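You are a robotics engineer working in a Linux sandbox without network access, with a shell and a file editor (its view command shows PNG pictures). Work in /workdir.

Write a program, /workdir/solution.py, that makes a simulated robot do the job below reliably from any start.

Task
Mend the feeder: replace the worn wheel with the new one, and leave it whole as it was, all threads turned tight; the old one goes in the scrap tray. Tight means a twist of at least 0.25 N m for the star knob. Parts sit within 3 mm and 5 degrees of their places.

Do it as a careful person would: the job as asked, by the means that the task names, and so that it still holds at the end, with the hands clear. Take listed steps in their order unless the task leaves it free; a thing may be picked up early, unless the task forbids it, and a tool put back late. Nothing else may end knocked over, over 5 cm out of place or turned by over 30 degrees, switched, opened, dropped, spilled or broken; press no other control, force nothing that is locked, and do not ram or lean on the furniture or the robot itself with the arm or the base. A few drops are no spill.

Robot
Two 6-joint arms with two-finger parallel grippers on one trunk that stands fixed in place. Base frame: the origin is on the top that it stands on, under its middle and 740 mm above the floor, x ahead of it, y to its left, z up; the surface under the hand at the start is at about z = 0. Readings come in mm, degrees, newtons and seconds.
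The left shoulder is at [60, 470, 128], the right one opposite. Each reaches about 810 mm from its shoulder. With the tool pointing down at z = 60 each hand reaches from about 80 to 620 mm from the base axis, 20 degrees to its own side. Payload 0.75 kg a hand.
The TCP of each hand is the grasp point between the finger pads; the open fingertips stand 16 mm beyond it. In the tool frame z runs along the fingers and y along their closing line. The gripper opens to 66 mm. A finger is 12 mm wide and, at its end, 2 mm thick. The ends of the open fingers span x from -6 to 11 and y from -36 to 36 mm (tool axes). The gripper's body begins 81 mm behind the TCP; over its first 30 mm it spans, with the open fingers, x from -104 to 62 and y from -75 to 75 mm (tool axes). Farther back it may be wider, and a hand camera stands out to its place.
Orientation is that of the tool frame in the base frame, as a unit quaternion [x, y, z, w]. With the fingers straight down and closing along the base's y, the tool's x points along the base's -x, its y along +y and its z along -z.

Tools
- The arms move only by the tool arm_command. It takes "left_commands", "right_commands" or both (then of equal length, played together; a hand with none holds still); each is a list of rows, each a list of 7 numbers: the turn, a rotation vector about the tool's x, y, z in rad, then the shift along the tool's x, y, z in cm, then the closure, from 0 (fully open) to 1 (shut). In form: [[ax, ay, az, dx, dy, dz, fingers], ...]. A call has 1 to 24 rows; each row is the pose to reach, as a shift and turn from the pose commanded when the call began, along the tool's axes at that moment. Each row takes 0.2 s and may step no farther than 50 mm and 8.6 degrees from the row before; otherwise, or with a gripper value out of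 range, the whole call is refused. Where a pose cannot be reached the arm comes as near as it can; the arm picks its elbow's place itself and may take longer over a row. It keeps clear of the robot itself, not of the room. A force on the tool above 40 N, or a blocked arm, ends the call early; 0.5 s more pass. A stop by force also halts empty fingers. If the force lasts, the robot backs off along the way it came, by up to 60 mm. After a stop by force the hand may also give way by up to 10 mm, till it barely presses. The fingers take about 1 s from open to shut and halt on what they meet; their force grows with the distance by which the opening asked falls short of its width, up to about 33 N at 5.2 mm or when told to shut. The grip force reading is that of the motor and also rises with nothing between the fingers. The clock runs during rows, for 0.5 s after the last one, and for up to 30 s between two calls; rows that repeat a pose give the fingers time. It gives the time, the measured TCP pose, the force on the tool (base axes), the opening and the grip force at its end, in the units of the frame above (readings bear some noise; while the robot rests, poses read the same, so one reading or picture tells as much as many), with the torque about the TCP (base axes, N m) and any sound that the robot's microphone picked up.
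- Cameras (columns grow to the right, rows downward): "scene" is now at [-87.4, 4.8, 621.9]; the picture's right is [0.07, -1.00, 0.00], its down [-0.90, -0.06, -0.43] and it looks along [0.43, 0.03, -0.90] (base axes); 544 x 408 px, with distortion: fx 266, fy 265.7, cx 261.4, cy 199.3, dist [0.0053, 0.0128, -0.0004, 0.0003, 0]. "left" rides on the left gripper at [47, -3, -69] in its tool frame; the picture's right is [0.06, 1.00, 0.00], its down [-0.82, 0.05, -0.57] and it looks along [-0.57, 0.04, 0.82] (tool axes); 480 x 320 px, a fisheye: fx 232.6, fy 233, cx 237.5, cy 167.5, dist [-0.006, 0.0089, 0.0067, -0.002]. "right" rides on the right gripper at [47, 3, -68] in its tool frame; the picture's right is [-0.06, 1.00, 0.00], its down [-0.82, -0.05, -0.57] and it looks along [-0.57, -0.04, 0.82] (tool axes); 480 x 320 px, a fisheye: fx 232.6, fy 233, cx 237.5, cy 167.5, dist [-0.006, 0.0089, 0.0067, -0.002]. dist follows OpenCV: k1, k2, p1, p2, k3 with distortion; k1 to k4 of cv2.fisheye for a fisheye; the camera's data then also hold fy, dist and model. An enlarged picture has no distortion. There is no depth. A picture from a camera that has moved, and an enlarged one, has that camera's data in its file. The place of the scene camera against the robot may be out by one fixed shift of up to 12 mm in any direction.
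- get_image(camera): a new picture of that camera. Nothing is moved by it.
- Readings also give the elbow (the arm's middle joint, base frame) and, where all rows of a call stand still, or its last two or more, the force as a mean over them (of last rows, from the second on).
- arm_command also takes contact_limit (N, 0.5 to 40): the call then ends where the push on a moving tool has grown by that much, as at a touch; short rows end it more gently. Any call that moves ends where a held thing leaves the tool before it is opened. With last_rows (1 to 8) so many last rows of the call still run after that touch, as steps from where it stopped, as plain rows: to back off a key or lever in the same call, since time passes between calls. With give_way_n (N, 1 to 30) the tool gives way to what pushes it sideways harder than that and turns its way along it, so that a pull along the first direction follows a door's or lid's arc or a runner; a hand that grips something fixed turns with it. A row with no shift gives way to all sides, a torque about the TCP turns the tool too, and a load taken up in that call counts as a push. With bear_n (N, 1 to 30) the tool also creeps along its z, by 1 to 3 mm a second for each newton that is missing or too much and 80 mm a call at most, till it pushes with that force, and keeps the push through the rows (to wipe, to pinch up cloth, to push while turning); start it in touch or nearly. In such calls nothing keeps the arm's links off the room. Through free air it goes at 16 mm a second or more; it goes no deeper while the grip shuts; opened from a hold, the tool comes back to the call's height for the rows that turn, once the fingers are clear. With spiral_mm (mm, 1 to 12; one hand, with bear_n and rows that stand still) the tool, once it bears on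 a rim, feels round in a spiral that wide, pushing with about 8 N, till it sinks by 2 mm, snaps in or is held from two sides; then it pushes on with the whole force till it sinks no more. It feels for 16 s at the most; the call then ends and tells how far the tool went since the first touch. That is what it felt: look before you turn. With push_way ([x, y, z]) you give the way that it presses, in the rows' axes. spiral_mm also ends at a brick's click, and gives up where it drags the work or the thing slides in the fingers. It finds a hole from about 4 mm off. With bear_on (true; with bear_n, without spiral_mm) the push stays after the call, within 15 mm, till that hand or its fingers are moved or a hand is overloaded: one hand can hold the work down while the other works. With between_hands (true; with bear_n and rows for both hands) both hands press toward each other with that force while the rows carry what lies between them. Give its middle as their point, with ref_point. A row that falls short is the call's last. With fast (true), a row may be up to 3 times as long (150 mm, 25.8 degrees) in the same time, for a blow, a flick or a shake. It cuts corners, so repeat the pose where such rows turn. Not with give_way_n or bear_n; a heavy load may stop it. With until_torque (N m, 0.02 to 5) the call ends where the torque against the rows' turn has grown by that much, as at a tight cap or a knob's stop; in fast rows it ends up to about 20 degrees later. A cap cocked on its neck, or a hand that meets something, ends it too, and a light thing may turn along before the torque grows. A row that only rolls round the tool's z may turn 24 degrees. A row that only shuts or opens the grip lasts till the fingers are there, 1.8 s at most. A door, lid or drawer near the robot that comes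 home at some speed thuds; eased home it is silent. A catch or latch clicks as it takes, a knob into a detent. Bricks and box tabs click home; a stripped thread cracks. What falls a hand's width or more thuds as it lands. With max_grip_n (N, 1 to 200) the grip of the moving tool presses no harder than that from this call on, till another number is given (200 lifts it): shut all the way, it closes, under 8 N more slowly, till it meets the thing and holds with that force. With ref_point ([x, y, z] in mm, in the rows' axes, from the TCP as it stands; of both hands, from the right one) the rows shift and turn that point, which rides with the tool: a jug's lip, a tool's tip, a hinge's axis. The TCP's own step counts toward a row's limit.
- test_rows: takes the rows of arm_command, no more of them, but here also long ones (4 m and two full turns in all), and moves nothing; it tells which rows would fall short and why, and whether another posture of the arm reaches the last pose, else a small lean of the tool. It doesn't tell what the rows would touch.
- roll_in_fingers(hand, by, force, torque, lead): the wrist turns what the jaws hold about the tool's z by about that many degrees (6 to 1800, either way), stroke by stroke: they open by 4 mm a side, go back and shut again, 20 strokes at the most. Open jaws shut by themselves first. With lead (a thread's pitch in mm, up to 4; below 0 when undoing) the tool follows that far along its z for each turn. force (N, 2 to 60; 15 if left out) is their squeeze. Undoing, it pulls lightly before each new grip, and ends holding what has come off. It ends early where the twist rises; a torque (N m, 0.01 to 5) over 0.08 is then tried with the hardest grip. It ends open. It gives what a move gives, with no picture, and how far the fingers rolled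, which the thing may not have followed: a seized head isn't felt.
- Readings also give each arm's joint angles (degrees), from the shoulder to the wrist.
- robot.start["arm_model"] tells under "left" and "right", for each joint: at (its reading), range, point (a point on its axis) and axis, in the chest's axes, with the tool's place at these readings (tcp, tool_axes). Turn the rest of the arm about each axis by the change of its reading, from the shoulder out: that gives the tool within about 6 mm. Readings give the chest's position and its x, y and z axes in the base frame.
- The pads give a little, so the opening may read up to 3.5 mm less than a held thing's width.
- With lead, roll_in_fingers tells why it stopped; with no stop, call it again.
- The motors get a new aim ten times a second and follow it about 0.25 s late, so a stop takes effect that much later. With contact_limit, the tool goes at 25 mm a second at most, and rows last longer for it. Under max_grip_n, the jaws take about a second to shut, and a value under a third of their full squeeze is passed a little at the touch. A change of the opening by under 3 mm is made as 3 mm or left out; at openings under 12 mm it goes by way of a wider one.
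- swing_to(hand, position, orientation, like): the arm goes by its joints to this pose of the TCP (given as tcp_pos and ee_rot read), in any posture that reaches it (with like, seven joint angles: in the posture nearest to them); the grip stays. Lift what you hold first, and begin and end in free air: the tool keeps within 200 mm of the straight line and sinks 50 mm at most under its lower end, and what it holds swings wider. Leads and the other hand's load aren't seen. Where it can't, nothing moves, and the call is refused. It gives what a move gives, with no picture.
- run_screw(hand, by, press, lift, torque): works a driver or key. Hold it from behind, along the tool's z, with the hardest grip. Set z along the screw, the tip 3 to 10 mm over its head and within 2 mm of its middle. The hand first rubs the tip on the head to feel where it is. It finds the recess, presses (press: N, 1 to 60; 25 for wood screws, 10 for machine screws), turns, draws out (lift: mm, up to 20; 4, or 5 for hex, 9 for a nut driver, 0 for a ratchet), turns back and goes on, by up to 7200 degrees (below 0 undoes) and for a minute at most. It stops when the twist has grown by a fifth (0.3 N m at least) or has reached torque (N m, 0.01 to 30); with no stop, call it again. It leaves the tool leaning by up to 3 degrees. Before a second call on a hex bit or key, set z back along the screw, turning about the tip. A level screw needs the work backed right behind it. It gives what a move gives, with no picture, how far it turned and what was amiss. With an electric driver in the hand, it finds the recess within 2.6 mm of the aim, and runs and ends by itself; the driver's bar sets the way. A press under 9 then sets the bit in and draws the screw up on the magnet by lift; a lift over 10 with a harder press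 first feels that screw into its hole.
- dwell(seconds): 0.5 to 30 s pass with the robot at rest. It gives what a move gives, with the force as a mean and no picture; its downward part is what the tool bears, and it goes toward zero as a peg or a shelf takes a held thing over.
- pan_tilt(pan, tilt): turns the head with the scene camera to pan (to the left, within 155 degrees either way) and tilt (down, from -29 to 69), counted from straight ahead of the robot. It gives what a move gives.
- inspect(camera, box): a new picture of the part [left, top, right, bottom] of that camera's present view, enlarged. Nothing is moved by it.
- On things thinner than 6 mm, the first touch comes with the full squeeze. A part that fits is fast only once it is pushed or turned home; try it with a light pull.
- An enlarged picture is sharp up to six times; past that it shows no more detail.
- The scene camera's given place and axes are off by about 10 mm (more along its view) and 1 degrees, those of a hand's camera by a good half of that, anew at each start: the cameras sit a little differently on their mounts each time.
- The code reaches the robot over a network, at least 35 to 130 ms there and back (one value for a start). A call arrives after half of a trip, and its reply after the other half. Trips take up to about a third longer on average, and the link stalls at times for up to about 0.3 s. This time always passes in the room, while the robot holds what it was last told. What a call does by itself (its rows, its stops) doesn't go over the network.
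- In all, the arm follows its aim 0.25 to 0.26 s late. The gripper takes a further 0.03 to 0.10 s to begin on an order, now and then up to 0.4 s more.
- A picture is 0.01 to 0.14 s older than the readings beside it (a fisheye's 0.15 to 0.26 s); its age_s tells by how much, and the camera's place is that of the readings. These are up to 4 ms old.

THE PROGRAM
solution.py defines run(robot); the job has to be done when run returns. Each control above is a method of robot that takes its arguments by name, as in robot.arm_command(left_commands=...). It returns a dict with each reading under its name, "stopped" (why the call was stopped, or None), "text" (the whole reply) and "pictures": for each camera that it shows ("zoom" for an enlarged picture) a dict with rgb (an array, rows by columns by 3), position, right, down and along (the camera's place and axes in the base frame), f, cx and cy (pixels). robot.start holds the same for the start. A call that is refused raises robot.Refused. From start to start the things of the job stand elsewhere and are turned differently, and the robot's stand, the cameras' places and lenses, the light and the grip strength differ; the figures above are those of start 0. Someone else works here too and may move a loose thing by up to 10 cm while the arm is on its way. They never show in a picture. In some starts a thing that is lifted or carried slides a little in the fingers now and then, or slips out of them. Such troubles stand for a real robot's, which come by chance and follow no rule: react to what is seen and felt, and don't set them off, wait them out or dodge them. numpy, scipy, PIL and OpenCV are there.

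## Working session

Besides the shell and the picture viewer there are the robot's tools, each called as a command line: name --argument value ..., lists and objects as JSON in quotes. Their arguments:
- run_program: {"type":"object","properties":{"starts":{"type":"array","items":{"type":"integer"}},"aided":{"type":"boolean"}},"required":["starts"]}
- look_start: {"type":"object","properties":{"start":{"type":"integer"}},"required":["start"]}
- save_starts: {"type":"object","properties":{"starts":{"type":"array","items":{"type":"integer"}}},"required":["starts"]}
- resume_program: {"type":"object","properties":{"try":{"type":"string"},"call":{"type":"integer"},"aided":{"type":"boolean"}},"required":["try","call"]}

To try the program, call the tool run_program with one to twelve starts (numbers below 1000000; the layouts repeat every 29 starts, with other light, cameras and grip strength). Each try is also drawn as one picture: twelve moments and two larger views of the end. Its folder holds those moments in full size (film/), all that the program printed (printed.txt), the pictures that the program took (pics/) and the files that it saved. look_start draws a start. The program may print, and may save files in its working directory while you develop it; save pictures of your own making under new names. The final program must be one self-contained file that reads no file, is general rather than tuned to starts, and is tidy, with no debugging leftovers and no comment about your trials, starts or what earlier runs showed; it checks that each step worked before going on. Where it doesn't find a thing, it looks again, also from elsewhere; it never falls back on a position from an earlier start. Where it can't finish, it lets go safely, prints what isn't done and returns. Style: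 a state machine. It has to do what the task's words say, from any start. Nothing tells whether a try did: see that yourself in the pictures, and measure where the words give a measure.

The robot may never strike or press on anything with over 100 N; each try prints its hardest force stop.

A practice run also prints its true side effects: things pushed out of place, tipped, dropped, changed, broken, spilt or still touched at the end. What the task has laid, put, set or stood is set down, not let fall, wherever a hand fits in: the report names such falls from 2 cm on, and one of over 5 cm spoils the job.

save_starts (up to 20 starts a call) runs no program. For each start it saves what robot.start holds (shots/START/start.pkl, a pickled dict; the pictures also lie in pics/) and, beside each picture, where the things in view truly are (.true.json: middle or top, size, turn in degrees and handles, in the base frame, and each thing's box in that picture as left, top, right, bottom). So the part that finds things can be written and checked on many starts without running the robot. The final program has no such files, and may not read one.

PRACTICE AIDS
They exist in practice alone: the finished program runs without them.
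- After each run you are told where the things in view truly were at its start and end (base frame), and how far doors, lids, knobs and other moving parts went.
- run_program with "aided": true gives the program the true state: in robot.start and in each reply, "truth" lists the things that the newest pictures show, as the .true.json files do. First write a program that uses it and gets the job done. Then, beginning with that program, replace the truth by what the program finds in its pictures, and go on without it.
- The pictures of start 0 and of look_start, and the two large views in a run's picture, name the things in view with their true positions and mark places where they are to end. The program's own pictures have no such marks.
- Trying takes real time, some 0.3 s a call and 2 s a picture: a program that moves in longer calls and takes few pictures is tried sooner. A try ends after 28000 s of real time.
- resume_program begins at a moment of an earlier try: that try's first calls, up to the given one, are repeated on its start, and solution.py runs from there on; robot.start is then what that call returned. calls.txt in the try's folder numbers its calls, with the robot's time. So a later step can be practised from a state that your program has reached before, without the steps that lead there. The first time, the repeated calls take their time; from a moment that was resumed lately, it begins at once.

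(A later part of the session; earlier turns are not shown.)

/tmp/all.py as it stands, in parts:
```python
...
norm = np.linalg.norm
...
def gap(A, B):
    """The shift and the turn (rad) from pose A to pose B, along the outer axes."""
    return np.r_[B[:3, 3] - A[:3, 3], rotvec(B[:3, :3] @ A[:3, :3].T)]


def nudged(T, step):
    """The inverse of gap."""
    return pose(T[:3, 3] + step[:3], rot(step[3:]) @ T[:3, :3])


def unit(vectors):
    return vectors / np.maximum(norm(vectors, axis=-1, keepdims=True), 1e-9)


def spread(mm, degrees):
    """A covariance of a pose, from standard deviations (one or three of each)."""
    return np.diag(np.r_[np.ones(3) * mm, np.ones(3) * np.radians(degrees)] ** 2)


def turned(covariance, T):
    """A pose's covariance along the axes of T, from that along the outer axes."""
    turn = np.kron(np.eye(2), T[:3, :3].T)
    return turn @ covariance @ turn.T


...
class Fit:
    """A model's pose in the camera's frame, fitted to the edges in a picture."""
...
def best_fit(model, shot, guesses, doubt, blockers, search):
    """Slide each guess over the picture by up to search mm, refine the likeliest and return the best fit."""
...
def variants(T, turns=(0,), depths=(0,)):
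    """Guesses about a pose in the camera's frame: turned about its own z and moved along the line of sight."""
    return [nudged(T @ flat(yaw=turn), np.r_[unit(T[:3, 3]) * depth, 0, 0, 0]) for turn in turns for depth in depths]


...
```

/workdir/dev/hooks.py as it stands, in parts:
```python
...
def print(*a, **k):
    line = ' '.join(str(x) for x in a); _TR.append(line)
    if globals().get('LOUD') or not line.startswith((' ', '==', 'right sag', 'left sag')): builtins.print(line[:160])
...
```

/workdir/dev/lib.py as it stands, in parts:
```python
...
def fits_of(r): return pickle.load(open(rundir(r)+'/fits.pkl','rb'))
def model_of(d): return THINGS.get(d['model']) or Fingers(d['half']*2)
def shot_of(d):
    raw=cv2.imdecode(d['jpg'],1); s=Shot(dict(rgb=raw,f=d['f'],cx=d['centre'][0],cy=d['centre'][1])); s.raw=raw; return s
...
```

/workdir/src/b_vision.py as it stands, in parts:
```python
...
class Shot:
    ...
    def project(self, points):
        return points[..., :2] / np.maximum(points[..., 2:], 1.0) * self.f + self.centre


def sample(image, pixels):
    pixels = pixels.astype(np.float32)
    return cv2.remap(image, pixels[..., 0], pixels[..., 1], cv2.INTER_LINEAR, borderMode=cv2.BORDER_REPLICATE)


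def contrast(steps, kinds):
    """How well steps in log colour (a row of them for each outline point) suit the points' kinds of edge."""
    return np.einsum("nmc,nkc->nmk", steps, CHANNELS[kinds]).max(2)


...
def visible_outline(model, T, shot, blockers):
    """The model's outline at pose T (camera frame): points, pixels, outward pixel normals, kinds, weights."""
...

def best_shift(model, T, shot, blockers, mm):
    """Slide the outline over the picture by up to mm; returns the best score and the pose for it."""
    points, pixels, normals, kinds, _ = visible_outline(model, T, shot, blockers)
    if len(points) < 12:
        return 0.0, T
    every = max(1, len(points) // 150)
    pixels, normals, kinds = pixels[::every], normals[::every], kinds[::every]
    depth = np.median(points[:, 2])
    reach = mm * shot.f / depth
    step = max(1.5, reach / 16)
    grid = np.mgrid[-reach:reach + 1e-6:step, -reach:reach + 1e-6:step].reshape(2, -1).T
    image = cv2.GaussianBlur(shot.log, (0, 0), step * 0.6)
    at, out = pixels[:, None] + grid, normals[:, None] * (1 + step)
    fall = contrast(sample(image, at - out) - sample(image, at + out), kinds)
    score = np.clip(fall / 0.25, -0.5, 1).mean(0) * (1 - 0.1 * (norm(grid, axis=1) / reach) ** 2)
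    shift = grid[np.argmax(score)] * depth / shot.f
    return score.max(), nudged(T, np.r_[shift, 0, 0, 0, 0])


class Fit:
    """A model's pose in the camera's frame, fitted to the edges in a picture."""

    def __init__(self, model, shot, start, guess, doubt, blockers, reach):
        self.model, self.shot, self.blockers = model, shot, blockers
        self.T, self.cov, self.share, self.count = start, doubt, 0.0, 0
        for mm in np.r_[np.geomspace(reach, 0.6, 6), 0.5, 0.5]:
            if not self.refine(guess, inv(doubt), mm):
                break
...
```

View /tmp/a.png

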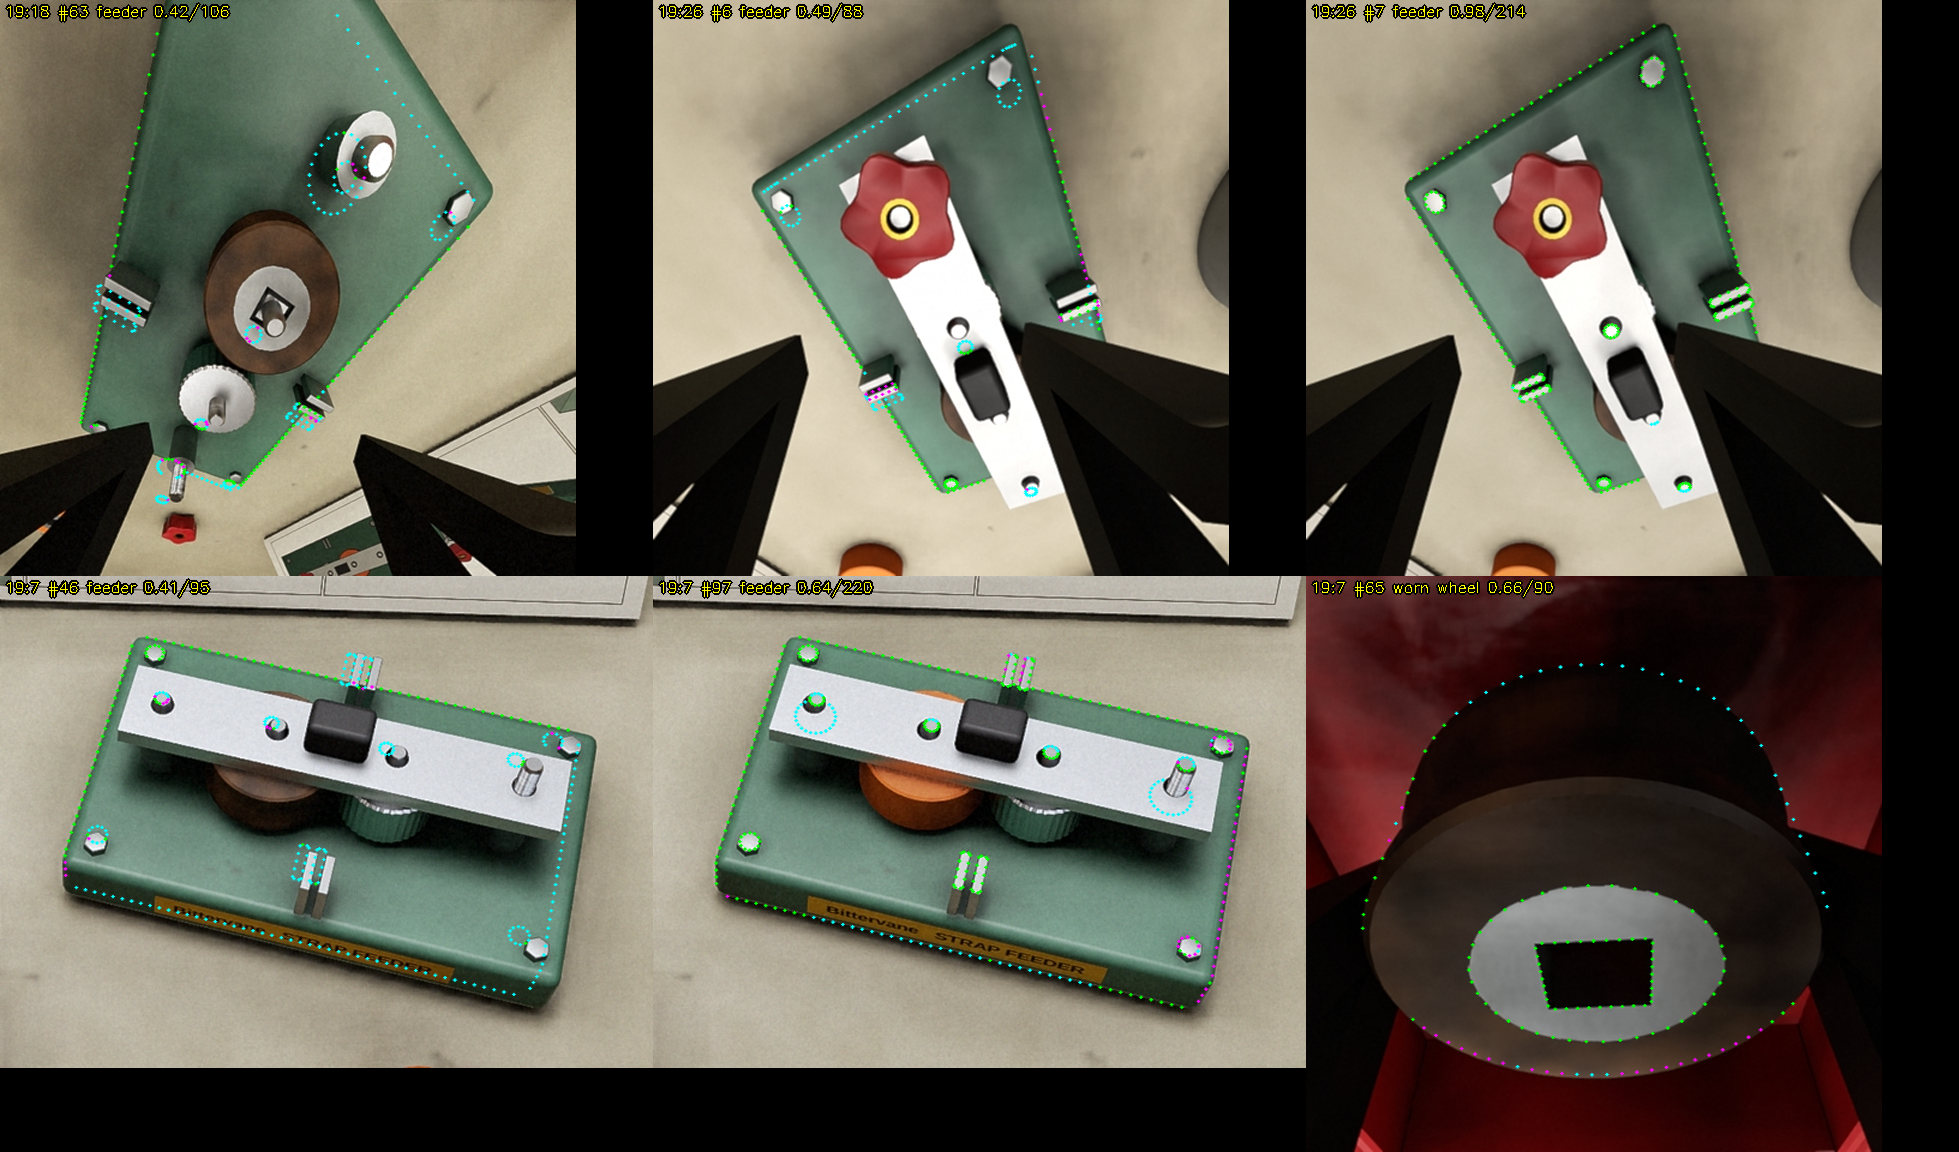

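```bash
cd /workdir && grep -n "STOPPED stopped.*left the tool" -B12 -A22 runs/019_start16/trace.txt | cut -c1-190; echo ------; grep -n "#97 " -B14 -A4 runs/019_start7/trace.txt | cut -c1-190
```

```text
219-    [302] #59 scene sees star knob 0.91/134 off [  9.25  -6.27 -14.13   0.56  -1.19   0.23] sd [2.56 1.75 3.63 1.22 1.49 1.13] exp 10.0 0.2s
220-   [302] find star knob True [ 324.69 -280.44    0.   -160.11]
221-== [302] scrap_wheel  t=413s
222-   [303] travel left [370. 408. 100. 180.] miss [ 0.8  -1.2  -1.5   0.11 -0.23  0.11] J7 -11 stretch 360 gap 65.9
223-    #60 fingers 1.00/121 [ 43.9   -5.99 -63.75]
224-   [306] travel left [309.42 -53.38 125.32 128.18] miss [ 0.82 -1.48 -0.48 -0.38 -0.08  0.  ] J7 -14 stretch 573 gap 65.9
225-    [307] #61 left sees feeder 0.86/260 off [-2.92 -8.58  0.84 -0.79 -0.19  1.3 ] sd [0.1  0.09 0.18 0.13 0.15 0.07] exp 22.5 1.2s
226-   [308] travel left [309.42 -53.38  89.32 128.18] miss [-0.63  0.07 -2.66  0.24  0.03 -0.08] J7 -14 stretch 564 gap 65.9
227-    [309] #62 left sees feeder 0.80/218 off [-0.29 -0.15 -0.05 -0.02 -0.    0.03] sd [0.09 0.07 0.13 0.1  0.12 0.07] exp 1.3 0.1s
228-   [311] settle left [-0.13 -0.36  1.17  0.06 -0.01  0.04] F [ 2.6 -3.8  3.8]
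229-   [316] slide left left -0.2 push 8 [ 0.06 -0.37  0.16 -0.1  -0.06  0.03] F [ 0.6 -3.   4.1] drag [6.] [2.8 4.3 4.1]
230-   [316] settle left [ 0.06 -0.37  0.16 -0.1  -0.06  0.03] F [ 0.6 -3.   4.1]
231:   [334] STOPPED stopped in row 1 (left hand): the held thing left the tool; the commanded pose is now the measured one
232-Could not put the worn wheel in the scrap tray: stopped in row 1 (left hand): the held thing left the tool; the commanded pose is now the measured one.
233-== [334] recover  t=450s
234-== [337] survey  t=452s
235-   [339] regain_aim left [ 0.02 -1.03 -1.57  0.12  0.5  -0.01] [ 0.   -1.32 -0.52  0.    0.    0.  ]
236-   [341] travel left [240.  479.3 230.  180. ] miss [ 1.02  0.84 -0.04  0.12  0.26  0.14] J7 3 stretch 348 gap 11.9
237-    [343] #63 scene sees feeder 0.94/301 off [-0.99  0.25  1.63  0.94 -0.63  0.01] sd [0.4  0.13 0.52 0.11 0.12 0.08] exp 10.0 0.4s
238-   [343] find feeder True [311.59 -78.79   0.   -81.82]
239-    [344] #64 scene sees scrap tray 0.97/198 off [-0.8  -0.54  1.7  -0.02  2.46  0.02] sd [0.44 0.34 0.75 0.26 0.14 0.12] exp 10.0 0.4s
240-   [344] find scrap tray True [214.95 199.74   0.   108.65]
241-    [345] #65 scene sees new wheel 1.00/160 off [ 0.21 -0.17 -0.53  0.87 -0.74  0.04] sd [0.78 0.6  1.66 0.6  0.63 1.65] exp 10.0 0.2s
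242-   [345] find new wheel True [ 171.18 -194.82    0.     33.53]
243-    [346] #66 scene sees bridge plate 1.00/232 off [ 0.31 -0.31 -1.29  1.33 -0.43 -0.01] sd [0.22 0.24 0.83 0.44 0.42 0.14] exp 10.0 0.4s
244-   [346] find bridge plate True [  71.33 -150.75    0.     60.3 ]
245-    [347] #67 scene sees star knob 0.91/134 off [  9.13  -6.28 -14.01   0.6   -1.18   0.03] sd [2.56 1.76 3.62 1.22 1.49 1.13] exp 10.0 0.2s
246-   [347] find star knob True [ 324.68 -280.44    0.   -160.08]
247-== [347] scrap_wheel  t=464s
248-   [350] travel left [309.42 -53.38 125.32 128.18] miss [-1.21 -2.33 -0.35 -0.39 -0.2  -0.12] J7 -14 stretch 575 gap 65.6
249-    [351] #68 left sees feeder 0.86/264 off [ 0.37 -0.05  0.51 -0.04 -0.05 -0.12] sd [0.09 0.08 0.16 0.12 0.14 0.06] exp 4.4 0.3s
250-   [352] travel left [309.42 -53.38  89.32 128.18] miss [-1.31  0.3  -2.43  0.27  0.19 -0.18] J7 -14 stretch 564 gap 65.6
251-    [353] #69 left sees feeder 0.79/216 off [-0.06  0.2  -0.52 -0.07  0.05  0.08] sd [0.09 0.07 0.14 0.1  0.13 0.08] exp 1.2 0.1s
252-   [357] settle left [-0.64  0.59 -0.16  0.13  0.01 -0.25] F [  5.6 -12.6   0.6]
253-   [362] slide left left -2.7 push 8 [ 1.05 -0.59  2.71 -0.45 -0.33  0.11] F [-5.6 12.5  1.1] drag [1.1 2.5 5.4] [3.9 3.7 1.1]
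------
288-   [415] see_load [  3.06   4.52 -27.42  -0.09   0.05  -0.  ] 89.8 gap 24.3
289-   [416] travel right [ 307.44 -118.74  126.71  164.35] miss [ 2.31  2.36  1.93  0.52 -0.33 -0.48] J7 70 stretch 472 gap 24.3
290-    [417] #91 right sees feeder 0.94/208 off [ 0.14 -0.83 -0.09 -0.35 -0.26  0.11] sd [0.09 0.08 0.16 0.11 0.13 0.05] exp 3.7 0.2s
291-    [418] #92 right sees bridge plate 0.91/136 off [ 0.06  0.01  0.05 -0.09 -0.27  0.01] sd [0.14 0.22 0.12 0.23 0.58 0.11] exp 2.0 0.3s
292-   [418] see_load [  3.     4.49 -27.36  -0.07   0.33  -0.  ] 89.9 gap 24.3
293-    [420] #93 right sees feeder 1.00/125 off [-0.69 -0.03 -0.51  0.11  0.48 -0.24] sd [0.19 0.12 0.3  0.17 0.37 0.08] exp 1.2 0.1s
294-    [421] #94 right sees bridge plate 0.95/142 off [ 0.02  0.02 -0.03 -0.06 -0.07 -0.02] sd [0.14 0.21 0.12 0.23 0.57 0.1 ] exp 2.0 0.2s
295-   [421] see_load [  2.99   4.47 -27.39  -0.03   0.41  -0.  ] 89.8 gap 24.3
296-   [429] settle right [ 1.39  0.54  0.35  0.14 -0.08 -0.13] F [-3.5 -9.2 -2.6]
297-   [441] slide right left 5.3 push 9 [-0.47 -1.01 -5.25 -0.29  0.29  0.19] F [ 3.2  3.2 12.8] drag [6.9 7.2 8.1] [2.4 2.4 5.7]
298-    [445] #95 right sees feeder 0.93/213 off [0.15 0.15 0.31 0.05 0.07 0.18] sd [0.1  0.08 0.15 0.11 0.14 0.06] exp 1.6 0.1s
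299-    [446] #96 right sees bridge plate 0.99/166 off [ 0.18  0.65  0.22 -0.03 -0.18 -0.21] sd [0.1  0.08 0.18 0.18 0.44 0.07] exp 1.0 0.1s
300-== [446] survey  t=572s
301-   [447] travel right [ 239.9 -479.5  230.   180. ] miss [ 0.74  2.26 -0.47  0.18  0.11 -0.13] J7 -4 stretch 343 gap 35.4
302:    [449] #97 scene sees feeder 0.64/220 BAD off [-11.28   4.21  20.58  -0.38   0.02   0.22] sd [0.62 0.15 0.87 0.18 0.18 0.12] exp 10.0 0.6s
303-    [450] #98 scene sees feeder 0.84/235 off [-11.07   2.08  23.5   -0.68   0.19   2.18] sd [0.31 0.13 0.44 0.16 0.17 0.09] exp 10.0 0.5s
304-   [450] find feeder True [ 274.35 -114.21    0.   -105.81]
305-    [451] #99 scene sees scrap tray 0.94/192 off [  4.98   2.82 -14.5   -1.12  -0.5   -0.  ] sd [0.43 0.3  0.84 0.28 0.25 0.09] exp 10.0 0.4s
306-   [451] find scrap tray True [131.98 121.73   0.    88.52]
```

```bash
cd /workdir && sed -n '/== .* fit_plate/,/== .* start_knob/p' runs/019_start20/trace.txt | grep -v "BAD" | cut -c1-170 | head -120
```

```text
== [433] fit_plate  t=551s
   [435] travel right [ 369.51 -140.86   97.5  -169.67] miss [ 0.1   1.36  0.02  0.14  0.09 -0.18] J7 36 stretch 478 gap 34.9
    [436] #91 right sees bridge plate 1.00/238 off [-6.67  1.53  2.42 -0.14 -0.16 -0.33] sd [0.1  0.08 0.21 0.19 0.52 0.07] exp 8.6 0.7s
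   [437] travel right [ 362.66 -139.16   61.5  -170.  ] miss [-1.13  1.9  -2.29 -0.22  0.13  0.05] J7 37 stretch 464 gap 34.9
    [438] #92 right sees bridge plate 1.00/224 off [ 0.26  0.04 -0.44  0.06  0.02 -0.04] sd [0.11 0.08 0.17 0.16 0.5  0.07] exp 3.6 0.4s
   [440] settle right [ 0.79  0.05  0.46  0.   -0.05 -0.03] F [-4.2 -6.  -0.2]
   [446] slide right left 0.0 push 8 [-0.3  -0.17 -0.03  0.09  0.04  0.07] F [1.2 1.4 3.9] drag [5.4 6.3 5.6] [3.5 3.7 3.4]
   [446] settle right [-0.3  -0.17 -0.03  0.09  0.04  0.07] F [1.2 1.4 3.9]
   [452] slide right left -0.3 push 16 [ 0.34 -0.75 -0.32 -0.16 -0.06 -0.1 ] F [ 0.8  2.6 -5.9] drag [4.9 6.2 5.9] [3.5 3.7 3.4]
    [453] #93 right sees bridge plate 0.98/101 off [ 0.16 -0.08  1.    0.23 -1.07  0.21] sd [0.24 0.26 0.32 0.4  1.41 0.13] exp 2.0 0.2s
   [453] see_load [  2.85  -4.4  -26.5   -0.05   1.09  -0.  ] -89.8 gap 24.3
   [454] STOPPED stopped in row 11 (right hand): the held thing left the tool; the commanded pose is now the measured one
Could not put the bridge plate back: stopped in row 11 (right hand): the held thing left the tool; the commanded pose is now the measured one.
== [454] recover  t=575s
== [457] survey  t=577s
   [459] regain_aim right [-0.03 -1.23 -0.8   0.02  0.23 -0.13] [ 0.   -0.96 -0.52  0.    0.    0.  ]
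   [460] travel right [ 239.9 -479.3  230.   180. ] miss [ 0.65 -1.06 -0.44 -0.09  0.14 -0.19] J7 -3 stretch 344 gap 12.0
    [462] #94 scene sees feeder 0.94/305 off [-6.23  4.02 15.66 -0.65 -0.83  0.11] sd [0.39 0.29 0.75 0.15 0.15 0.07] exp 10.0 0.4s
   [462] find feeder True [ 163.88 -164.04    0.   -175.54]
    [463] #95 scene sees scrap tray 0.88/179 off [-4.89 -3.43  9.4  -1.83  1.5  -0.74] sd [0.46 0.25 0.67 0.26 0.16 0.12] exp 10.0 0.5s
   [463] find scrap tray True [261.52 155.94   0.   109.31]
    [464] #96 scene sees worn wheel 0.90/130 off [-7.99 -3.59 14.19 -0.33 -1.17 -3.37] sd [1.83 0.89 2.76 0.85 0.94 2.16] exp 10.0 0.2s
   [464] find worn wheel True [268.76 158.19   4.   -57.21]
   [468] find bridge plate False None
    [469] #101 scene sees star knob 1.00/132 off [-3.03  3.43  6.75 -1.15 -0.93 -0.02] sd [1.6  1.81 3.29 1.11 1.15 1.01] exp 10.0 0.1s
   [469] find star knob True [ 197.57 -318.1     0.   -120.79]
== [469] search  t=622s
   [470] travel right [ 170. -300.  190. -180.] miss [-1.04 -0.66 -0.94 -0.11  0.03 -0.21] J7 57 stretch 334 gap 12.0
   [475] find bridge plate False None
   [476] travel right [ 300. -300.  190.  -90.] miss [0.08 0.23 0.5  0.19 0.15 0.06] J7 -55 stretch 389 gap 12.0
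   [481] find bridge plate False None
   [482] travel right [ 280. -110.  190.  -45.] miss [ 0.56  0.07  0.62 -0.11  0.1   0.31] J7 -76 stretch 497 gap 12.0
   [487] find bridge plate False None
   [488] travel right [ 170.  -90.  190. -135.] miss [-0.89  0.76  0.34 -0.2  -0.09  0.1 ] J7 29 stretch 479 gap 12.0
   [493] find bridge plate False None
   [495] travel right [280. -90. 190.   0.] miss [-0.5   1.44 -1.58  0.1   0.25  0.04] J7 -120 stretch 513 gap 12.0
   [500] find bridge plate False None
   [501] travel right [ 280. -200.  190.   20.] miss [ 1.07 -0.2  -0.75 -0.38  0.07  0.19] J7 -149 stretch 434 gap 12.0
   [506] find bridge plate False None
   [509] travel right [ 239.9 -479.3  230.   180. ] miss [ 0.31  0.87 -1.12 -0.11  0.42 -0.31] J7 -4 stretch 345 gap 12.0
   [510] travel left [170. 300. 190. 180.] miss [ 0.63 -0.5  -4.37  0.43  0.12 -0.09] J7 -57 stretch 333 gap 62.1
   [515] find bridge plate False None
   [516] travel left [300. 300. 190.  90.] miss [ 0.86 -1.31 -0.9   0.   -0.12 -0.22] J7 55 stretch 394 gap 62.1
   [521] find bridge plate False None
   [522] travel left [280. 110. 190.  45.] miss [-0.07 -0.51 -3.52 -0.33  0.   -0.06] J7 76 stretch 499 gap 62.1
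   [527] find bridge plate False None
   [528] travel left [170.  90. 190. 135.] miss [-2.34  0.11 -1.71  0.24 -0.08  0.02] J7 -28 stretch 475 gap 62.1
   [533] find bridge plate False None
   [535] travel left [280.  90. 190.   0.] miss [ 0.5  -0.05 -2.16 -0.3   0.04 -0.08] J7 120 stretch 513 gap 62.1
    [540] #145 left sees bridge plate 0.99/223 off [ -7.11   4.76   0.74  -0.33  -0.39 107.55] sd [0.16 0.68 0.85 0.35 0.49 0.11] exp 10.0 4.6s
   [540] find bridge plate True [ 296.81 -115.83    0.    107.55]
== [540] fit_plate  t=911s
   [542] travel left [239.9 479.5 230.  180. ] miss [ 0.8   0.15 -2.58 -0.09 -0.11  0.28] J7 3 stretch 354 gap 62.1
   [546] travel right [ 295.35 -121.01   98.02   17.55] miss [-0.59  0.1  -3.23 -0.03  0.13 -0.02] J7 -144 stretch 479 gap 34.9
    [547] #146 right sees bridge plate 1.00/238 off [-6.83 -3.3  -0.7   0.31 -0.03 -0.01] sd [0.15 0.1  0.25 0.25 0.56 0.1 ] exp 10.2 0.6s
   [548] travel right [ 288.44 -124.84   61.5    17.55] miss [-1.82  1.9   0.73  0.31  0.    0.12] J7 -141 stretch 434 gap 34.9
    [549] #147 right sees bridge plate 1.00/219 off [ 0.38 -0.13  0.01  0.21 -0.09  0.18] sd [0.12 0.08 0.17 0.21 0.54 0.08] exp 6.1 0.3s
   [550] settle right [-0.6   0.57 -2.91 -0.08 -0.09  0.13] F [0.5 1.1 3. ]
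   [556] slide right left 0.6 push 8 [ 0.17 -0.6  -0.58  0.01  0.15  0.27] F [0.7 0.1 3.6] drag [4.9 6.2 5.9] [3.6 3.8 3.5]
   [556] settle right [ 0.17 -0.6  -0.58  0.01  0.15  0.27] F [0.7 0.1 3.6]
   [561] slide right left -0.1 push 16 [ 0.86  0.17 -0.11 -0.14 -0.07  0.13] F [ 0.3  0.7 -6.6] drag [6.3 6.9 6.6] [3.6 3.8 3.5]
    [562] #148 right sees bridge plate 0.89/93 off [-0.15 -0.03  0.43 -0.47  2.17  0.15] sd [0.33 0.28 0.3  0.67 1.99 0.12] exp 2.0 0.3s
   [562] see_load [  2.85   4.52 -27.07   0.2    2.21   0.  ] 90.1 gap 24.3
   [563] STOPPED stopped in row 1 (right hand): the held thing left the tool; the commanded pose is now the measured one
Could not put the bridge plate back: stopped in row 1 (right hand): the held thing left the tool; the commanded pose is now the measured one.
== [563] recover  t=945s
== [566] survey  t=947s
   [568] regain_aim right [-0.13 -1.51 -0.85  0.04 -0.04 -0.09] [ 0.   -1.01 -0.52  0.    0.    0.  ]
   [571] travel right [ 239.9 -479.3  230.   180. ] miss [ 1.74 -0.06 -0.48 -0.24  0.17  0.01] J7 -3 stretch 343 gap 12.0
    [573] #149 scene sees feeder 0.94/306 off [-6.25  4.03 15.71 -0.65 -0.83  0.11] sd [0.39 0.29 0.75 0.15 0.15 0.07] exp 10.0 0.4s
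   [573] find feeder True [ 163.88 -164.04    0.   -175.54]
    [574] #150 scene sees scrap tray 0.86/176 off [-5.05 -1.02  8.54 -0.8   1.77  0.72] sd [0.44 0.29 0.67 0.26 0.17 0.12] exp 10.0 0.5s
   [574] find scrap tray True [261.17 157.06   0.   110.03]
    [575] #151 scene sees worn wheel 0.90/130 off [-7.37 -3.31 13.18 -0.4  -1.22  2.76] sd [1.86 0.91 2.81 0.82 0.92 2.11] exp 10.0 0.2s
   [575] find worn wheel True [268.84 158.24   4.   -54.46]
   [579] find bridge plate False None
    [580] #156 scene sees star knob 1.00/132 off [-3.15  3.58  7.01 -1.14 -0.9   0.02] sd [1.61 1.81 3.3  1.11 1.15 1.01] exp 10.0 0.1s
   [580] find star knob True [ 197.56 -318.08    0.   -120.78]
== [580] search  t=993s
   [581] travel right [ 170. -300.  190. -180.] miss [ 0.81  0.11 -2.63 -0.07  0.09  0.1 ] J7 57 stretch 333 gap 12.0
   [586] find bridge plate False None
   [587] travel right [ 300. -300.  190.  -90.] miss [ 1.07 -1.81  0.36 -0.16 -0.06  0.21] J7 -54 stretch 388 gap 12.0
   [592] find bridge plate False None
   [593] travel right [ 280. -110.  190.  -45.] miss [-0.26  0.95 -1.04  0.08  0.29  0.18] J7 -76 stretch 496 gap 12.0
   [598] find bridge plate False None
   [599] travel right [ 170.  -90.  190. -135.] miss [ 0.61 -1.23  0.05 -0.11 -0.05  0.09] J7 29 stretch 479 gap 12.0
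   [604] find bridge plate False None
   [606] travel right [280. -90. 190.   0.] miss [ 0.11  0.92 -1.01 -0.11  0.2  -0.06] J7 -120 stretch 511 gap 12.0
   [611] find bridge plate False None
   [612] travel right [ 280. -200.  190.   20.] miss [-1.27 -1.95  0.01  0.08  0.03  0.06] J7 -149 stretch 436 gap 12.0
   [616] find bridge plate False None
   [619] travel right [ 239.9 -479.3  230.   180. ] miss [ 1.56 -1.5   1.12 -0.11 -0.1  -0.08] J7 -3 stretch 343 gap 12.0
   [620] travel left [170. 300. 190. 180.] miss [-1.85 -1.3  -4.66  0.14 -0.31  0.13] J7 -56 stretch 335 gap 62.1
   [625] find bridge plate False None
   [626] travel left [300. 300. 190.  90.] miss [-0.34 -0.42 -0.93 -0.18 -0.44  0.18] J7 55 stretch 396 gap 62.1
   [631] find bridge plate False None
   [632] travel left [280. 110. 190.  45.] miss [ 0.62 -0.23 -2.96 -0.06 -0.37 -0.06] J7 76 stretch 499 gap 62.1
   [637] find bridge plate False None
   [638] travel left [170.  90. 190. 135.] miss [-1.84 -0.68 -1.98  0.09 -0.14  0.27] J7 -28 stretch 475 gap 62.1
   [643] find bridge plate False None
   [645] travel left [280.  90. 190.   0.] miss [ 2.3  -1.23 -1.54 -0.2  -0.07  0.5 ] J7 120 stretch 511 gap 62.1
   [650] find bridge plate False None
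   [651] travel left [280. 200. 190. -20.] miss [ 1.48  0.21 -2.04  0.32 -0.01  0.06] J7 149 stretch 436 gap 62.1
    [654] #201 left sees bridge plate 0.99/169 off [ 15.73  33.97   6.26  -0.87  -0.26 106.88] sd [0.19 1.55 1.2  0.53 0.55 0.21] exp 10.0 3.1s
   [654] find bridge plate True [ 295.06 -117.27    0.    106.88]
== [654] fit_plate  t=1249s
   [657] travel left [239.9 479.5 230.  180. ] miss [-0.01  0.96 -2.03  0.13 -0.22  0.4 ] J7 3 stretch 354 gap 62.1
   [660] travel right [ 293.49 -122.44   97.5    16.88] miss [-0.58  1.07  0.39  0.02 -0.    0.16] J7 -141 stretch 450 gap 34.9
    [661] #202 right sees bridge plate 1.00/238 off [-7.45  5.11  0.24  0.05  0.05  0.13] sd [0.12 0.09 0.24 0.23 0.54 0.09] exp 11.3 0.6s
   [662] travel right [ 286.12 -117.42   61.5    17.02] miss [-0.48 -1.83 -1.9  -0.02  0.22 -0.09] J7 -140 stretch 440 gap 34.9
    [663] #203 right sees bridge plate 0.99/216 off [ 0.15 -0.32 -0.05  0.04 -0.13 -0.1 ] sd [0.12 0.09 0.18 0.22 0.55 0.08] exp 7.9 0.4s
   [665] settle right [-0.46  0.3   0.06 -0.2   0.18  0.03] F [0.1 0.3 2.6]
   [671] slide right left 0.1 push 8 [-0.1  -0.68 -0.07 -0.09  0.07  0.13] F [0.7 0.7 3. ] drag [6.3 6.9 6.6] [2.9 3.7 2.3]
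   [671] settle right [-0.1  -0.68 -0.07 -0.09  0.07  0.13] F [0.7 0.7 3. ]
   [676] slide right left -0.3 push 16 [ 0.07  0.67 -0.3  -0.04 -0.06  0.01] F [ 1.2  1.2 -7.1] drag [6.8 5.7 7.1] [2.9 3.7 2.3]
    [677] #204 right sees bridge plate 0.89/96 off [-0.01 -0.08  0.41 -0.74  1.88  0.15] sd [0.29 0.24 0.28 0.61 1.76 0.11] exp 2.0 0.3s
   [677] see_load [  2.96   4.43 -27.09  -0.17   2.01  -0.  ] 90.1 gap 24.3
   [680] travel right [ 170.93 -197.49  126.25   94.32] miss [0.46 0.46 0.83 0.02 0.07 0.06] J7 153 stretch 351 gap 24.3
    [681] #205 right sees feeder 0.99/218 off [-1.31 -0.28 -1.26 -0.24  0.46  0.03] sd [0.09 0.11 0.19 0.14 0.12 0.05] exp 8.2 0.3s
    [682] #206 right sees bridge plate 0.88/94 off [-0.05  0.31 -0.18  1.71  0.08  0.04] sd [0.24 0.28 0.32 1.62 0.3  0.11] exp 2.0 0.3s
```

```bash
cd /workdir && sed -n '/== .* fit_plate/,/== .* start_knob/p' runs/019_start28/trace.txt | grep -v "BAD" | cut -c1-170 | head -90
```

```text
== [422] fit_plate  t=582s
   [424] travel right [ 167.56 -132.88   97.5  -170.27] miss [-0.43  2.14  0.2  -0.1  -0.28 -0.16] J7 62 stretch 401 gap 34.9
Could not put the bridge plate back: the bridge plate is not where it was.
== [426] recover  t=590s
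== [429] survey  t=594s
   [430] travel right [ 239.9 -479.5  230.   180. ] miss [ 0.19  1.07  0.39  0.19 -0.37  0.04] J7 -3 stretch 354 gap 46.9
    [432] #89 scene sees feeder 0.94/306 off [-7.68  1.63 11.89 -0.36  0.3   0.03] sd [0.45 0.15 0.59 0.12 0.13 0.09] exp 10.0 0.4s
   [432] find feeder True [315.95 -79.32   0.   -76.61]
    [433] #90 scene sees scrap tray 0.92/187 off [-11.17  -9.9   21.21  -1.03  -0.67  -0.  ] sd [0.59 0.56 0.93 0.19 0.15 0.11] exp 10.0 0.4s
   [433] find scrap tray True [248.27 292.38   0.    96.17]
    [434] #91 scene sees worn wheel 0.88/128 off [-5.77 -5.1  10.69 -0.28  0.81 -0.03] sd [1.97 1.72 3.19 0.85 0.93 2.01] exp 10.0 0.2s
   [434] find worn wheel True [251.81 295.39   4.   -23.95]
   [438] find bridge plate False None
    [439] #96 scene sees star knob 0.89/132 off [-5.1   2.99  6.98 -0.48 -0.14  0.14] sd [3.59 2.1  4.52 1.4  1.64 1.13] exp 10.0 0.2s
   [439] find star knob True [ 378.07 -268.75    0.   -179.42]
== [439] search  t=635s
   [440] travel right [ 170. -300.  190. -180.] miss [-1.62  0.24 -2.96 -0.56  0.31  0.23] J7 57 stretch 340 gap 46.9
   [445] find bridge plate False None
   [446] travel right [ 300. -300.  190.  -90.] miss [-0.81  0.5  -0.09  0.25  0.12 -0.17] J7 -55 stretch 402 gap 46.9
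   [451] find bridge plate False None
   [452] travel right [ 280. -110.  190.  -45.] miss [ 0.61  2.29 -0.1   0.23 -0.1  -0.11] J7 -77 stretch 505 gap 46.9
    [454] #105 right sees bridge plate 1.00/219 off [ -2.45  -3.04   0.99   0.1   -0.71 -79.65] sd [0.3  0.14 0.45 0.23 0.4  0.14] exp 10.0 4.1s
   [454] find bridge plate True [172.97 -66.72   0.   -79.65]
== [454] fit_plate  t=696s
   [456] travel right [169.26 -62.82  96.98  10.35] miss [-0.23  2.15 -0.84 -0.26  0.03  0.21] J7 -111 stretch 448 gap 34.9
    [457] #106 right sees bridge plate 1.00/238 off [ 0.37  0.44  1.51 -0.3  -0.73 -0.28] sd [0.1  0.08 0.2  0.2  0.53 0.07] exp 9.5 0.5s
   [458] travel right [168.54 -61.9   60.98  10.09] miss [-1.96 -0.09 -1.67 -0.39  0.04 -0.09] J7 -111 stretch 440 gap 34.9
    [459] #107 right sees bridge plate 1.00/214 off [ 0.25 -0.24 -0.15 -0.04  0.09  0.08] sd [0.1  0.08 0.15 0.16 0.49 0.07] exp 5.0 0.3s
   [461] settle right [-0.92  0.49  0.69  0.05 -0.    0.05] F [ 0.7 -6.2  0.4]
   [467] slide right left -0.2 push 8 [-0.92  0.03  0.18 -0.17  0.19 -0.14] F [1.2 1.6 2.9] drag [6.5 5.3 4.1] [3.9 2.8 4.4]
   [467] settle right [-0.92  0.03  0.18 -0.17  0.19 -0.14] F [1.2 1.6 2.9]
   [473] slide right left 0.5 push 16 [-0.1   0.79  0.54  0.2   0.12  0.23] F [ 1.2 -1.3 -7.1] drag [6.9 6.8 7.1] [3.9 2.8 4.4]
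    [474] #108 right sees bridge plate 1.00/147 off [-0.35  0.19  0.69 -0.   -0.14  0.21] sd [0.11 0.22 0.11 0.22 0.49 0.1 ] exp 2.0 0.2s
   [474] see_load [ -1.96  -4.25 -26.35  -0.03   9.86   0.  ] -89.8 gap 24.3
   [475] STOPPED stopped in row 5 (right hand): the held thing left the tool; the commanded pose is now the measured one
Could not put the bridge plate back: stopped in row 5 (right hand): the held thing left the tool; the commanded pose is now the measured one.
== [475] recover  t=720s
== [478] survey  t=722s
   [480] regain_aim right [ 0.03 -1.68 -0.77 -0.04 -0.14 -0.26] [ 0.   -1.14 -0.52  0.    0.    0.  ]
   [482] travel right [ 239.9 -479.5  230.   180. ] miss [ 1.53 -0.82 -0.25  0.   -0.12 -0.33] J7 -3 stretch 354 gap 12.0
    [484] #109 scene sees feeder 0.94/304 off [-7.67  1.63 11.88 -0.37  0.3   0.03] sd [0.45 0.15 0.58 0.12 0.13 0.09] exp 10.0 0.4s
   [484] find feeder True [315.95 -79.32   0.   -76.61]
    [485] #110 scene sees scrap tray 0.92/187 off [-6.33 -5.76 14.61  0.18  1.33  0.95] sd [0.54 0.52 0.85 0.19 0.15 0.11] exp 10.0 0.4s
   [485] find scrap tray True [249.72 293.48   0.    97.11]
    [486] #111 scene sees worn wheel 0.87/126 off [-5.81 -5.1  10.72 -0.28  0.86  0.02] sd [2.02 1.76 3.25 0.85 0.95 2.  ] exp 10.0 0.2s
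   [486] find worn wheel True [251.79 295.39   4.   -23.93]
   [490] find bridge plate False None
    [491] #116 scene sees star knob 0.88/131 off [-5.94  3.46  7.98 -0.4  -0.02 -0.12] sd [3.58 2.1  4.51 1.4  1.65 1.14] exp 10.0 0.2s
   [491] find star knob True [ 378.01 -268.71    0.   -179.54]
== [491] search  t=767s
   [492] travel right [ 170. -300.  190. -180.] miss [-0.61  0.32 -0.48 -0.32  0.04 -0.03] J7 57 stretch 339 gap 12.0
   [497] find bridge plate False None
   [498] travel right [ 300. -300.  190.  -90.] miss [ 1.25  0.05  1.14  0.24 -0.15  0.13] J7 -54 stretch 400 gap 12.0
   [503] find bridge plate False None
   [504] travel right [ 280. -110.  190.  -45.] miss [-0.08  1.93  0.64  0.1   0.09  0.21] J7 -76 stretch 505 gap 12.0
   [509] find bridge plate False None
   [510] travel right [ 170.  -90.  190. -135.] miss [ 0.18 -1.05  0.   -0.14 -0.02 -0.21] J7 29 stretch 486 gap 12.0
   [515] find bridge plate False None
   [517] travel right [280. -90. 190.   0.] miss [ 1.16  1.38 -0.2   0.35  0.02 -0.02] J7 -120 stretch 521 gap 12.0
    [522] #136 right sees bridge plate 0.97/217 off [ -6.02  -4.5   -0.2   -0.38  -0.18 -76.61] sd [0.25 0.09 0.41 0.25 0.46 0.14] exp 10.0 3.7s
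   [522] find bridge plate True [198.09 -48.54   0.   -76.61]
== [522] fit_plate  t=880s
   [524] travel right [194.17 -44.84  98.02  13.39] miss [-0.81 -0.61 -1.51 -0.39  0.16  0.16] J7 -125 stretch 505 gap 34.9
    [525] #137 right sees bridge plate 1.00/238 off [ 1.56  1.53  0.04 -0.1  -0.1   0.06] sd [0.12 0.09 0.2  0.2  0.48 0.09] exp 10.3 0.6s
   [526] travel right [195.57 -43.11  62.02  13.45] miss [-0.4  -1.19 -2.13 -0.39  0.25  0.07] J7 -125 stretch 497 gap 34.9
    [527] #138 right sees bridge plate 1.00/229 off [ 0.38  0.17 -0.14 -0.16  0.08 -0.03] sd [0.12 0.09 0.15 0.16 0.42 0.09] exp 6.4 0.4s
   [529] settle right [ 0.3  -0.38  0.42 -0.17  0.23 -0.21] F [0.2 2.9 2.9]
   [535] slide right left -1.6 push 8 [-0.68  0.45  1.61  0.12  0.08  0.06] F [ 0.4 -0.1  2.5] drag [6.9 6.8 7.1] [3.2 2.7 2.5]
   [536] settle right [ 0.22  0.94  0.75  0.27 -0.25  0.05] F [ 0.8  0.5 -4.2]
   [542] slide right left -0.2 push 16 [ 1.    0.48 -0.19  0.1  -0.12 -0.26] F [ 0.   2.6 -6.5] drag [5.8 6.2 5.1] [3.2 2.7 2.5]
    [543] #139 right sees bridge plate 0.99/192 off [ 0.16  0.16 -2.27 -0.74  1.43  0.4 ] sd [0.13 0.11 0.11 0.14 0.39 0.1 ] exp 2.0 0.2s
   [543] see_load [  8.37  -4.37 -29.28  -0.4   -8.44   0.03] -89.7 gap 24.3
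   [544] travel right [282.22 -82.86 129.53  13.05] miss [ 1.63  4.09  4.41  0.62 -0.14  0.03] J7 -136 stretch 514 gap 24.3
    [545] #140 right sees feeder 0.95/213 off [-1.58 -0.28 -1.15 -0.12  0.77  0.06] sd [0.08 0.08 0.16 0.11 0.13 0.04] exp 6.4 0.2s
    [546] #141 right sees bridge plate 0.94/183 off [ 0.03  0.    0.01  0.01 -0.1   0.01] sd [0.12 0.11 0.1  0.14 0.38 0.1 ] exp 2.0 0.2s
   [546] see_load [  8.4   -4.38 -29.27  -0.41  -8.53   0.03] -89.7 gap 24.3
    [548] #142 right sees feeder 0.95/141 off [ 0.14  0.38 -0.14  0.02 -0.05  0.02] sd [0.16 0.12 0.27 0.17 0.32 0.06] exp 1.2 0.1s
    [549] #143 right sees bridge plate 0.99/192 off [-0.   -0.01  0.   -0.02  0.07 -0.02] sd [0.12 0.11 0.1  0.14 0.38 0.1 ] exp 2.0 0.2s
   [549] see_load [  8.4   -4.39 -29.27  -0.42  -8.46   0.03] -89.7 gap 24.3
   [555] settle right [ 0.26 -0.21 -0.39  0.08 -0.01 -0.  ] F [ -8.6 -11.5  -3.6]
   [566] slide right left 5.1 push 9 [ 0.13  0.02 -5.13 -0.03  0.24  0.21] F [ 1.2  1.8 13. ] drag [5.8 6.2 5.1] [2.4 3.1 2.4]
    [570] #144 right sees feeder 0.92/243 off [ 0.   -0.06 -0.16  0.05 -0.23  0.08] sd [0.08 0.09 0.14 0.12 0.15 0.05] exp 1.6 0.1s
    [571] #145 right sees bridge plate 0.96/155 off [ 0.22  0.46  0.23  0.08 -0.33 -0.25] sd [0.13 0.1  0.2  0.17 0.41 0.09] exp 1.0 0.1s
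== [571] survey  t=939s
   [573] travel right [ 239.9 -479.5  230.   180. ] miss [ 2.67  0.8   0.83  0.01  0.09 -0.32] J7 -4 stretch 353 gap 35.2
    [575] #146 scene sees feeder 0.88/242 off [-7.59  1.63 11.76 -0.37  0.26  0.03] sd [0.5  0.16 0.66 0.15 0.16 0.1 ] exp 10.0 0.7s
   [575] find feeder True [315.95 -79.32   0.   -76.61]
    [576] #147 scene sees scrap tray 0.91/186 off [-12.61 -10.97  21.15  -1.    -0.71  -0.94] sd [0.59 0.57 0.93 0.2  0.15 0.11] exp 10.0 0.5s
   [576] find scrap tray True [248.32 292.4    0.    96.17]
    [577] #148 scene sees worn wheel 0.87/126 off [-5.71 -4.97 10.58 -0.14  0.89  1.04] sd [1.95 1.71 3.16 0.84 0.93 1.99] exp 10.0 0.2s
```

```bash
cd /workdir && cat > dev/coarse.py <<'E'
exec(open('/workdir/dev/lib.py').read())
from multiprocessing import Pool
def cases(model):
    out=[]
    for d in sorted(glob.glob('/workdir/runs/01[689]_start*')+glob.glob('/workdir/runs/02*_start*')):
        if not os.path.exists(d+'/fits.pkl'): continue
        for i,f in enumerate(fits_of(d)):
            if f['model']==model and f['good'] and f['tag']!='scene' and np.sqrt(f['doubt'][0,0])>7: out.append((d[-11:],i,f))
    return out
def one(a):
    k,(r,i,f)=a; rng=np.random.default_rng(k); thing=model_of(f); shot=shot_of(f); doubt=turned(f['doubt'],f['camera'])
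    e=nudged(f['T'],rng.multivariate_normal(np.zeros(6),doubt)*GAIN)
    t=time.process_time()
    dev=np.sqrt(f['doubt'].diagonal()); search=np.clip(2.5*dev[:2].max(),4,32); step=np.degrees(5/thing.radius)
    count=int(min(thing.period/2,2*np.degrees(dev[5]))/step+0.4); depths=(0,-15,15) if dev[2]>0.04*norm(e[:3,3]) else (0,)
    if 'located' in globals(): g=located(thing,shot,e,doubt,f['blockers'],search,np.degrees(dev[5]))
    else: g=best_fit(thing,shot,variants(e,step*np.arange(-count,count+1),depths),doubt,f['blockers'],search)
    g=Fit(thing,shot,g.T,g.T,spread(20,5),f['blockers'],1.5)
    d=norm(gap(g.T,f['T'])[:3])
    return g.good and d<2, g.good and d>=2, time.process_time()-t, norm(gap(e,f['T'])[:3]), r, i, g.share
GAIN=float(sys.argv[1])
for m in sys.argv[2:]:
    C=cases(m); C=(C*20)[:240]
    with Pool(os.cpu_count()) as p: R=p.map(one,list(enumerate(C)))
    print(m,len(R),'ok',np.mean([r[0] for r in R]),'false',[(r[4],r[5],round(r[6],2)) for r in R if r[1]],'t',np.mean([r[2] for r in R]),'fail offs',sorted(round(r[3]) for r in R if not r[0])[:30])
E
nproc; time OMP_NUM_THREADS=1 python3 dev/coarse.py 0.7 feeder 'bridge plate' 'new wheel' 'star knob' 'scrap tray'; ls runs/019_start20/pics | head -20
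```

```text
2
feeder 240 ok 0.9541666666666667 false [] t 0.602536824933333 fail offs [17, 19, 20, 24, 26, 33, 36, 40, 47, 48, 56]
bridge plate 240 ok 1.0 false [] t 0.7566643367541659 fail offs []
new wheel 240 ok 1.0 false [] t 0.14999851561666666 fail offs []
star knob 240 ok 1.0 false [] t 0.32375152109583305 fail offs []
scrap tray 240 ok 0.7916666666666666 false [('018_start11', 63, np.float64(0.97)), ('018_start14', 65, np.float64(0.99)), ('/018_start4', 63, np.float64(0.99)), ('019_start16', 71, np.float64(0.9)), ('019_start20', 68, np.float64(0.9)), ('019_start24', 63, np.float64(0.99)), ('/016_start0', 62, np.float64(0.83)), ('/018_start4', 63, np.float64(0.99)), ('019_start21', 62, np.float64(0.97)), ('019_start23', 64, np.float64(0.94)), ('/016_start3', 62, np.float64(0.92)), ('018_start12', 62, np.float64(0.94)), ('/018_start4', 63, np.float64(0.99)), ('/018_start6', 62, np.float64(1.0)), ('019_start20', 68, np.float64(0.9)), ('/016_start1', 62, np.float64(0.95)), ('018_start11', 63, np.float64(0.97)), ('018_start12', 62, np.float64(0.97)), ('/018_start4', 63, np.float64(0.99)), ('/018_start9', 62, np.float64(0.82)), ('019_start26', 66, np.float64(0.94)), ('/019_start7', 64, np.float64(0.95)), ('/018_start4', 63, np.float64(0.99)), ('/018_start5', 67, np.float64(0.94)), ('019_start20', 68, np.float64(0.89)), ('019_start23', 64, np.float64(0.74)), ('019_start28', 64, np.float64(0.97)), ('/019_start7', 64, np.float64(0.95)), ('/016_start3', 62, np.float64(0.92)), ('018_start14', 65, np.float64(0.99)), ('018_start15', 62, np.float64(0.89)), ('/018_start4', 63, np.float64(0.99)), ('019_start16', 71, np.float64(1.0)), ('019_start23', 64, np.float64(0.76)), ('019_start24', 63, np.float64(0.95)), ('/016_start1', 62, np.float64(0.95)), ('/016_start3', 62, np.float64(0.91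)), ('018_start10', 62, np.float64(0.94)), ('/019_start7', 64, np.float64(0.99)), ('/019_start7', 64, np.float64(0.95)), ('/016_start2', 62, np.float64(0.9)), ('/016_start3', 62, np.float64(0.92)), ('018_start11', 63, np.float64(0.97)), ('018_start14', 65, np.float64(0.61)), ('018_start15', 62, np.float64(0.89)), ('019_start20', 68, np.float64(0.56)), ('018_start11', 63, np.float64(0.97))] t 0.17827430854999993 fail offs [5, 5, 6, 6, 6, 6, 6, 6, 6, 7, 8, 8, 9, 9, 9, 9, 9, 10, 10, 10, 10, 10, 11, 11, 11, 11, 11, 12, 12, 12]
000_left.json
000_left.png
000_right.json
000_right.png
000_scene.json
000_scene.png
012_scene.json
012_scene.png
013_zoom.json
013_zoom.png
014_zoom.json
014_zoom.png
015_zoom.json
015_zoom.png
016_zoom.json
016_zoom.png
017_zoom.json
017_zoom.png
021_zoom.json
021_zoom.png
real	4m22.397s
user	8m11.957s
sys	0m3.169s
```

```bash
cd /workdir && python3 - <<'E'
p='src/b_vision.py'; s=open(p).read()
old=s[s.index('def best_shift('):s.index('class Fit:')]
new='''def best_shift(model, T, shot, blockers, mm):
    """Slide the model across the view by up to mm; returns the best score and the pose for it."""
    points, pixels, normals, kinds, _ = visible_outline(model, T, shot, blockers)
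    if len(points) < 12:
        return 0.0, T
    every = max(1, len(points) // 150)
    points, normals, kinds = points[::every], normals[::every], kinds[::every]
    scale, sight = shot.f / np.median(points[:, 2]), unit(points.mean(0))
    step = max(1.5 / scale, mm / 16)
    grid = np.mgrid[-mm:mm + 1e-6:step, -mm:mm + 1e-6:step].reshape(2, -1).T
    across = unit(np.cross((0, 1, 0), sight))
    shifts = grid @ [across, np.cross(sight, across)]
    image = cv2.GaussianBlur(shot.log, (0, 0), step * scale * 0.6)
    at, out = shot.project(points[:, None] + shifts), normals[:, None] * (1 + step * scale)
    fall = contrast(sample(image, at - out) - sample(image, at + out), kinds)
    score = np.clip(fall / 0.25, -0.5, 1).mean(0) * (1 - 0.1 * (norm(grid, axis=1) / mm) ** 2)
    return score.max(), nudged(T, np.r_[shifts[np.argmax(score)], 0, 0, 0])


'''
s=s.replace(old,new); open(p,'w').write(s)
E
sed -i 's/C=(C\*20)\[:240\]/C=(C*20)[:int(os.environ.get("N",160))]/' dev/coarse.py
time OMP_NUM_THREADS=1 python3 dev/coarse.py 1.0 feeder
```

```text
feeder 160 ok 0.8875 false [] t 0.7141254854000001 fail offs [5, 15, 17, 19, 23, 24, 29, 29, 31, 49, 52, 52, 52, 56, 57, 67, 68, 80]
real	0m59.910s
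user	1m55.984s
sys	0m0.654s
```

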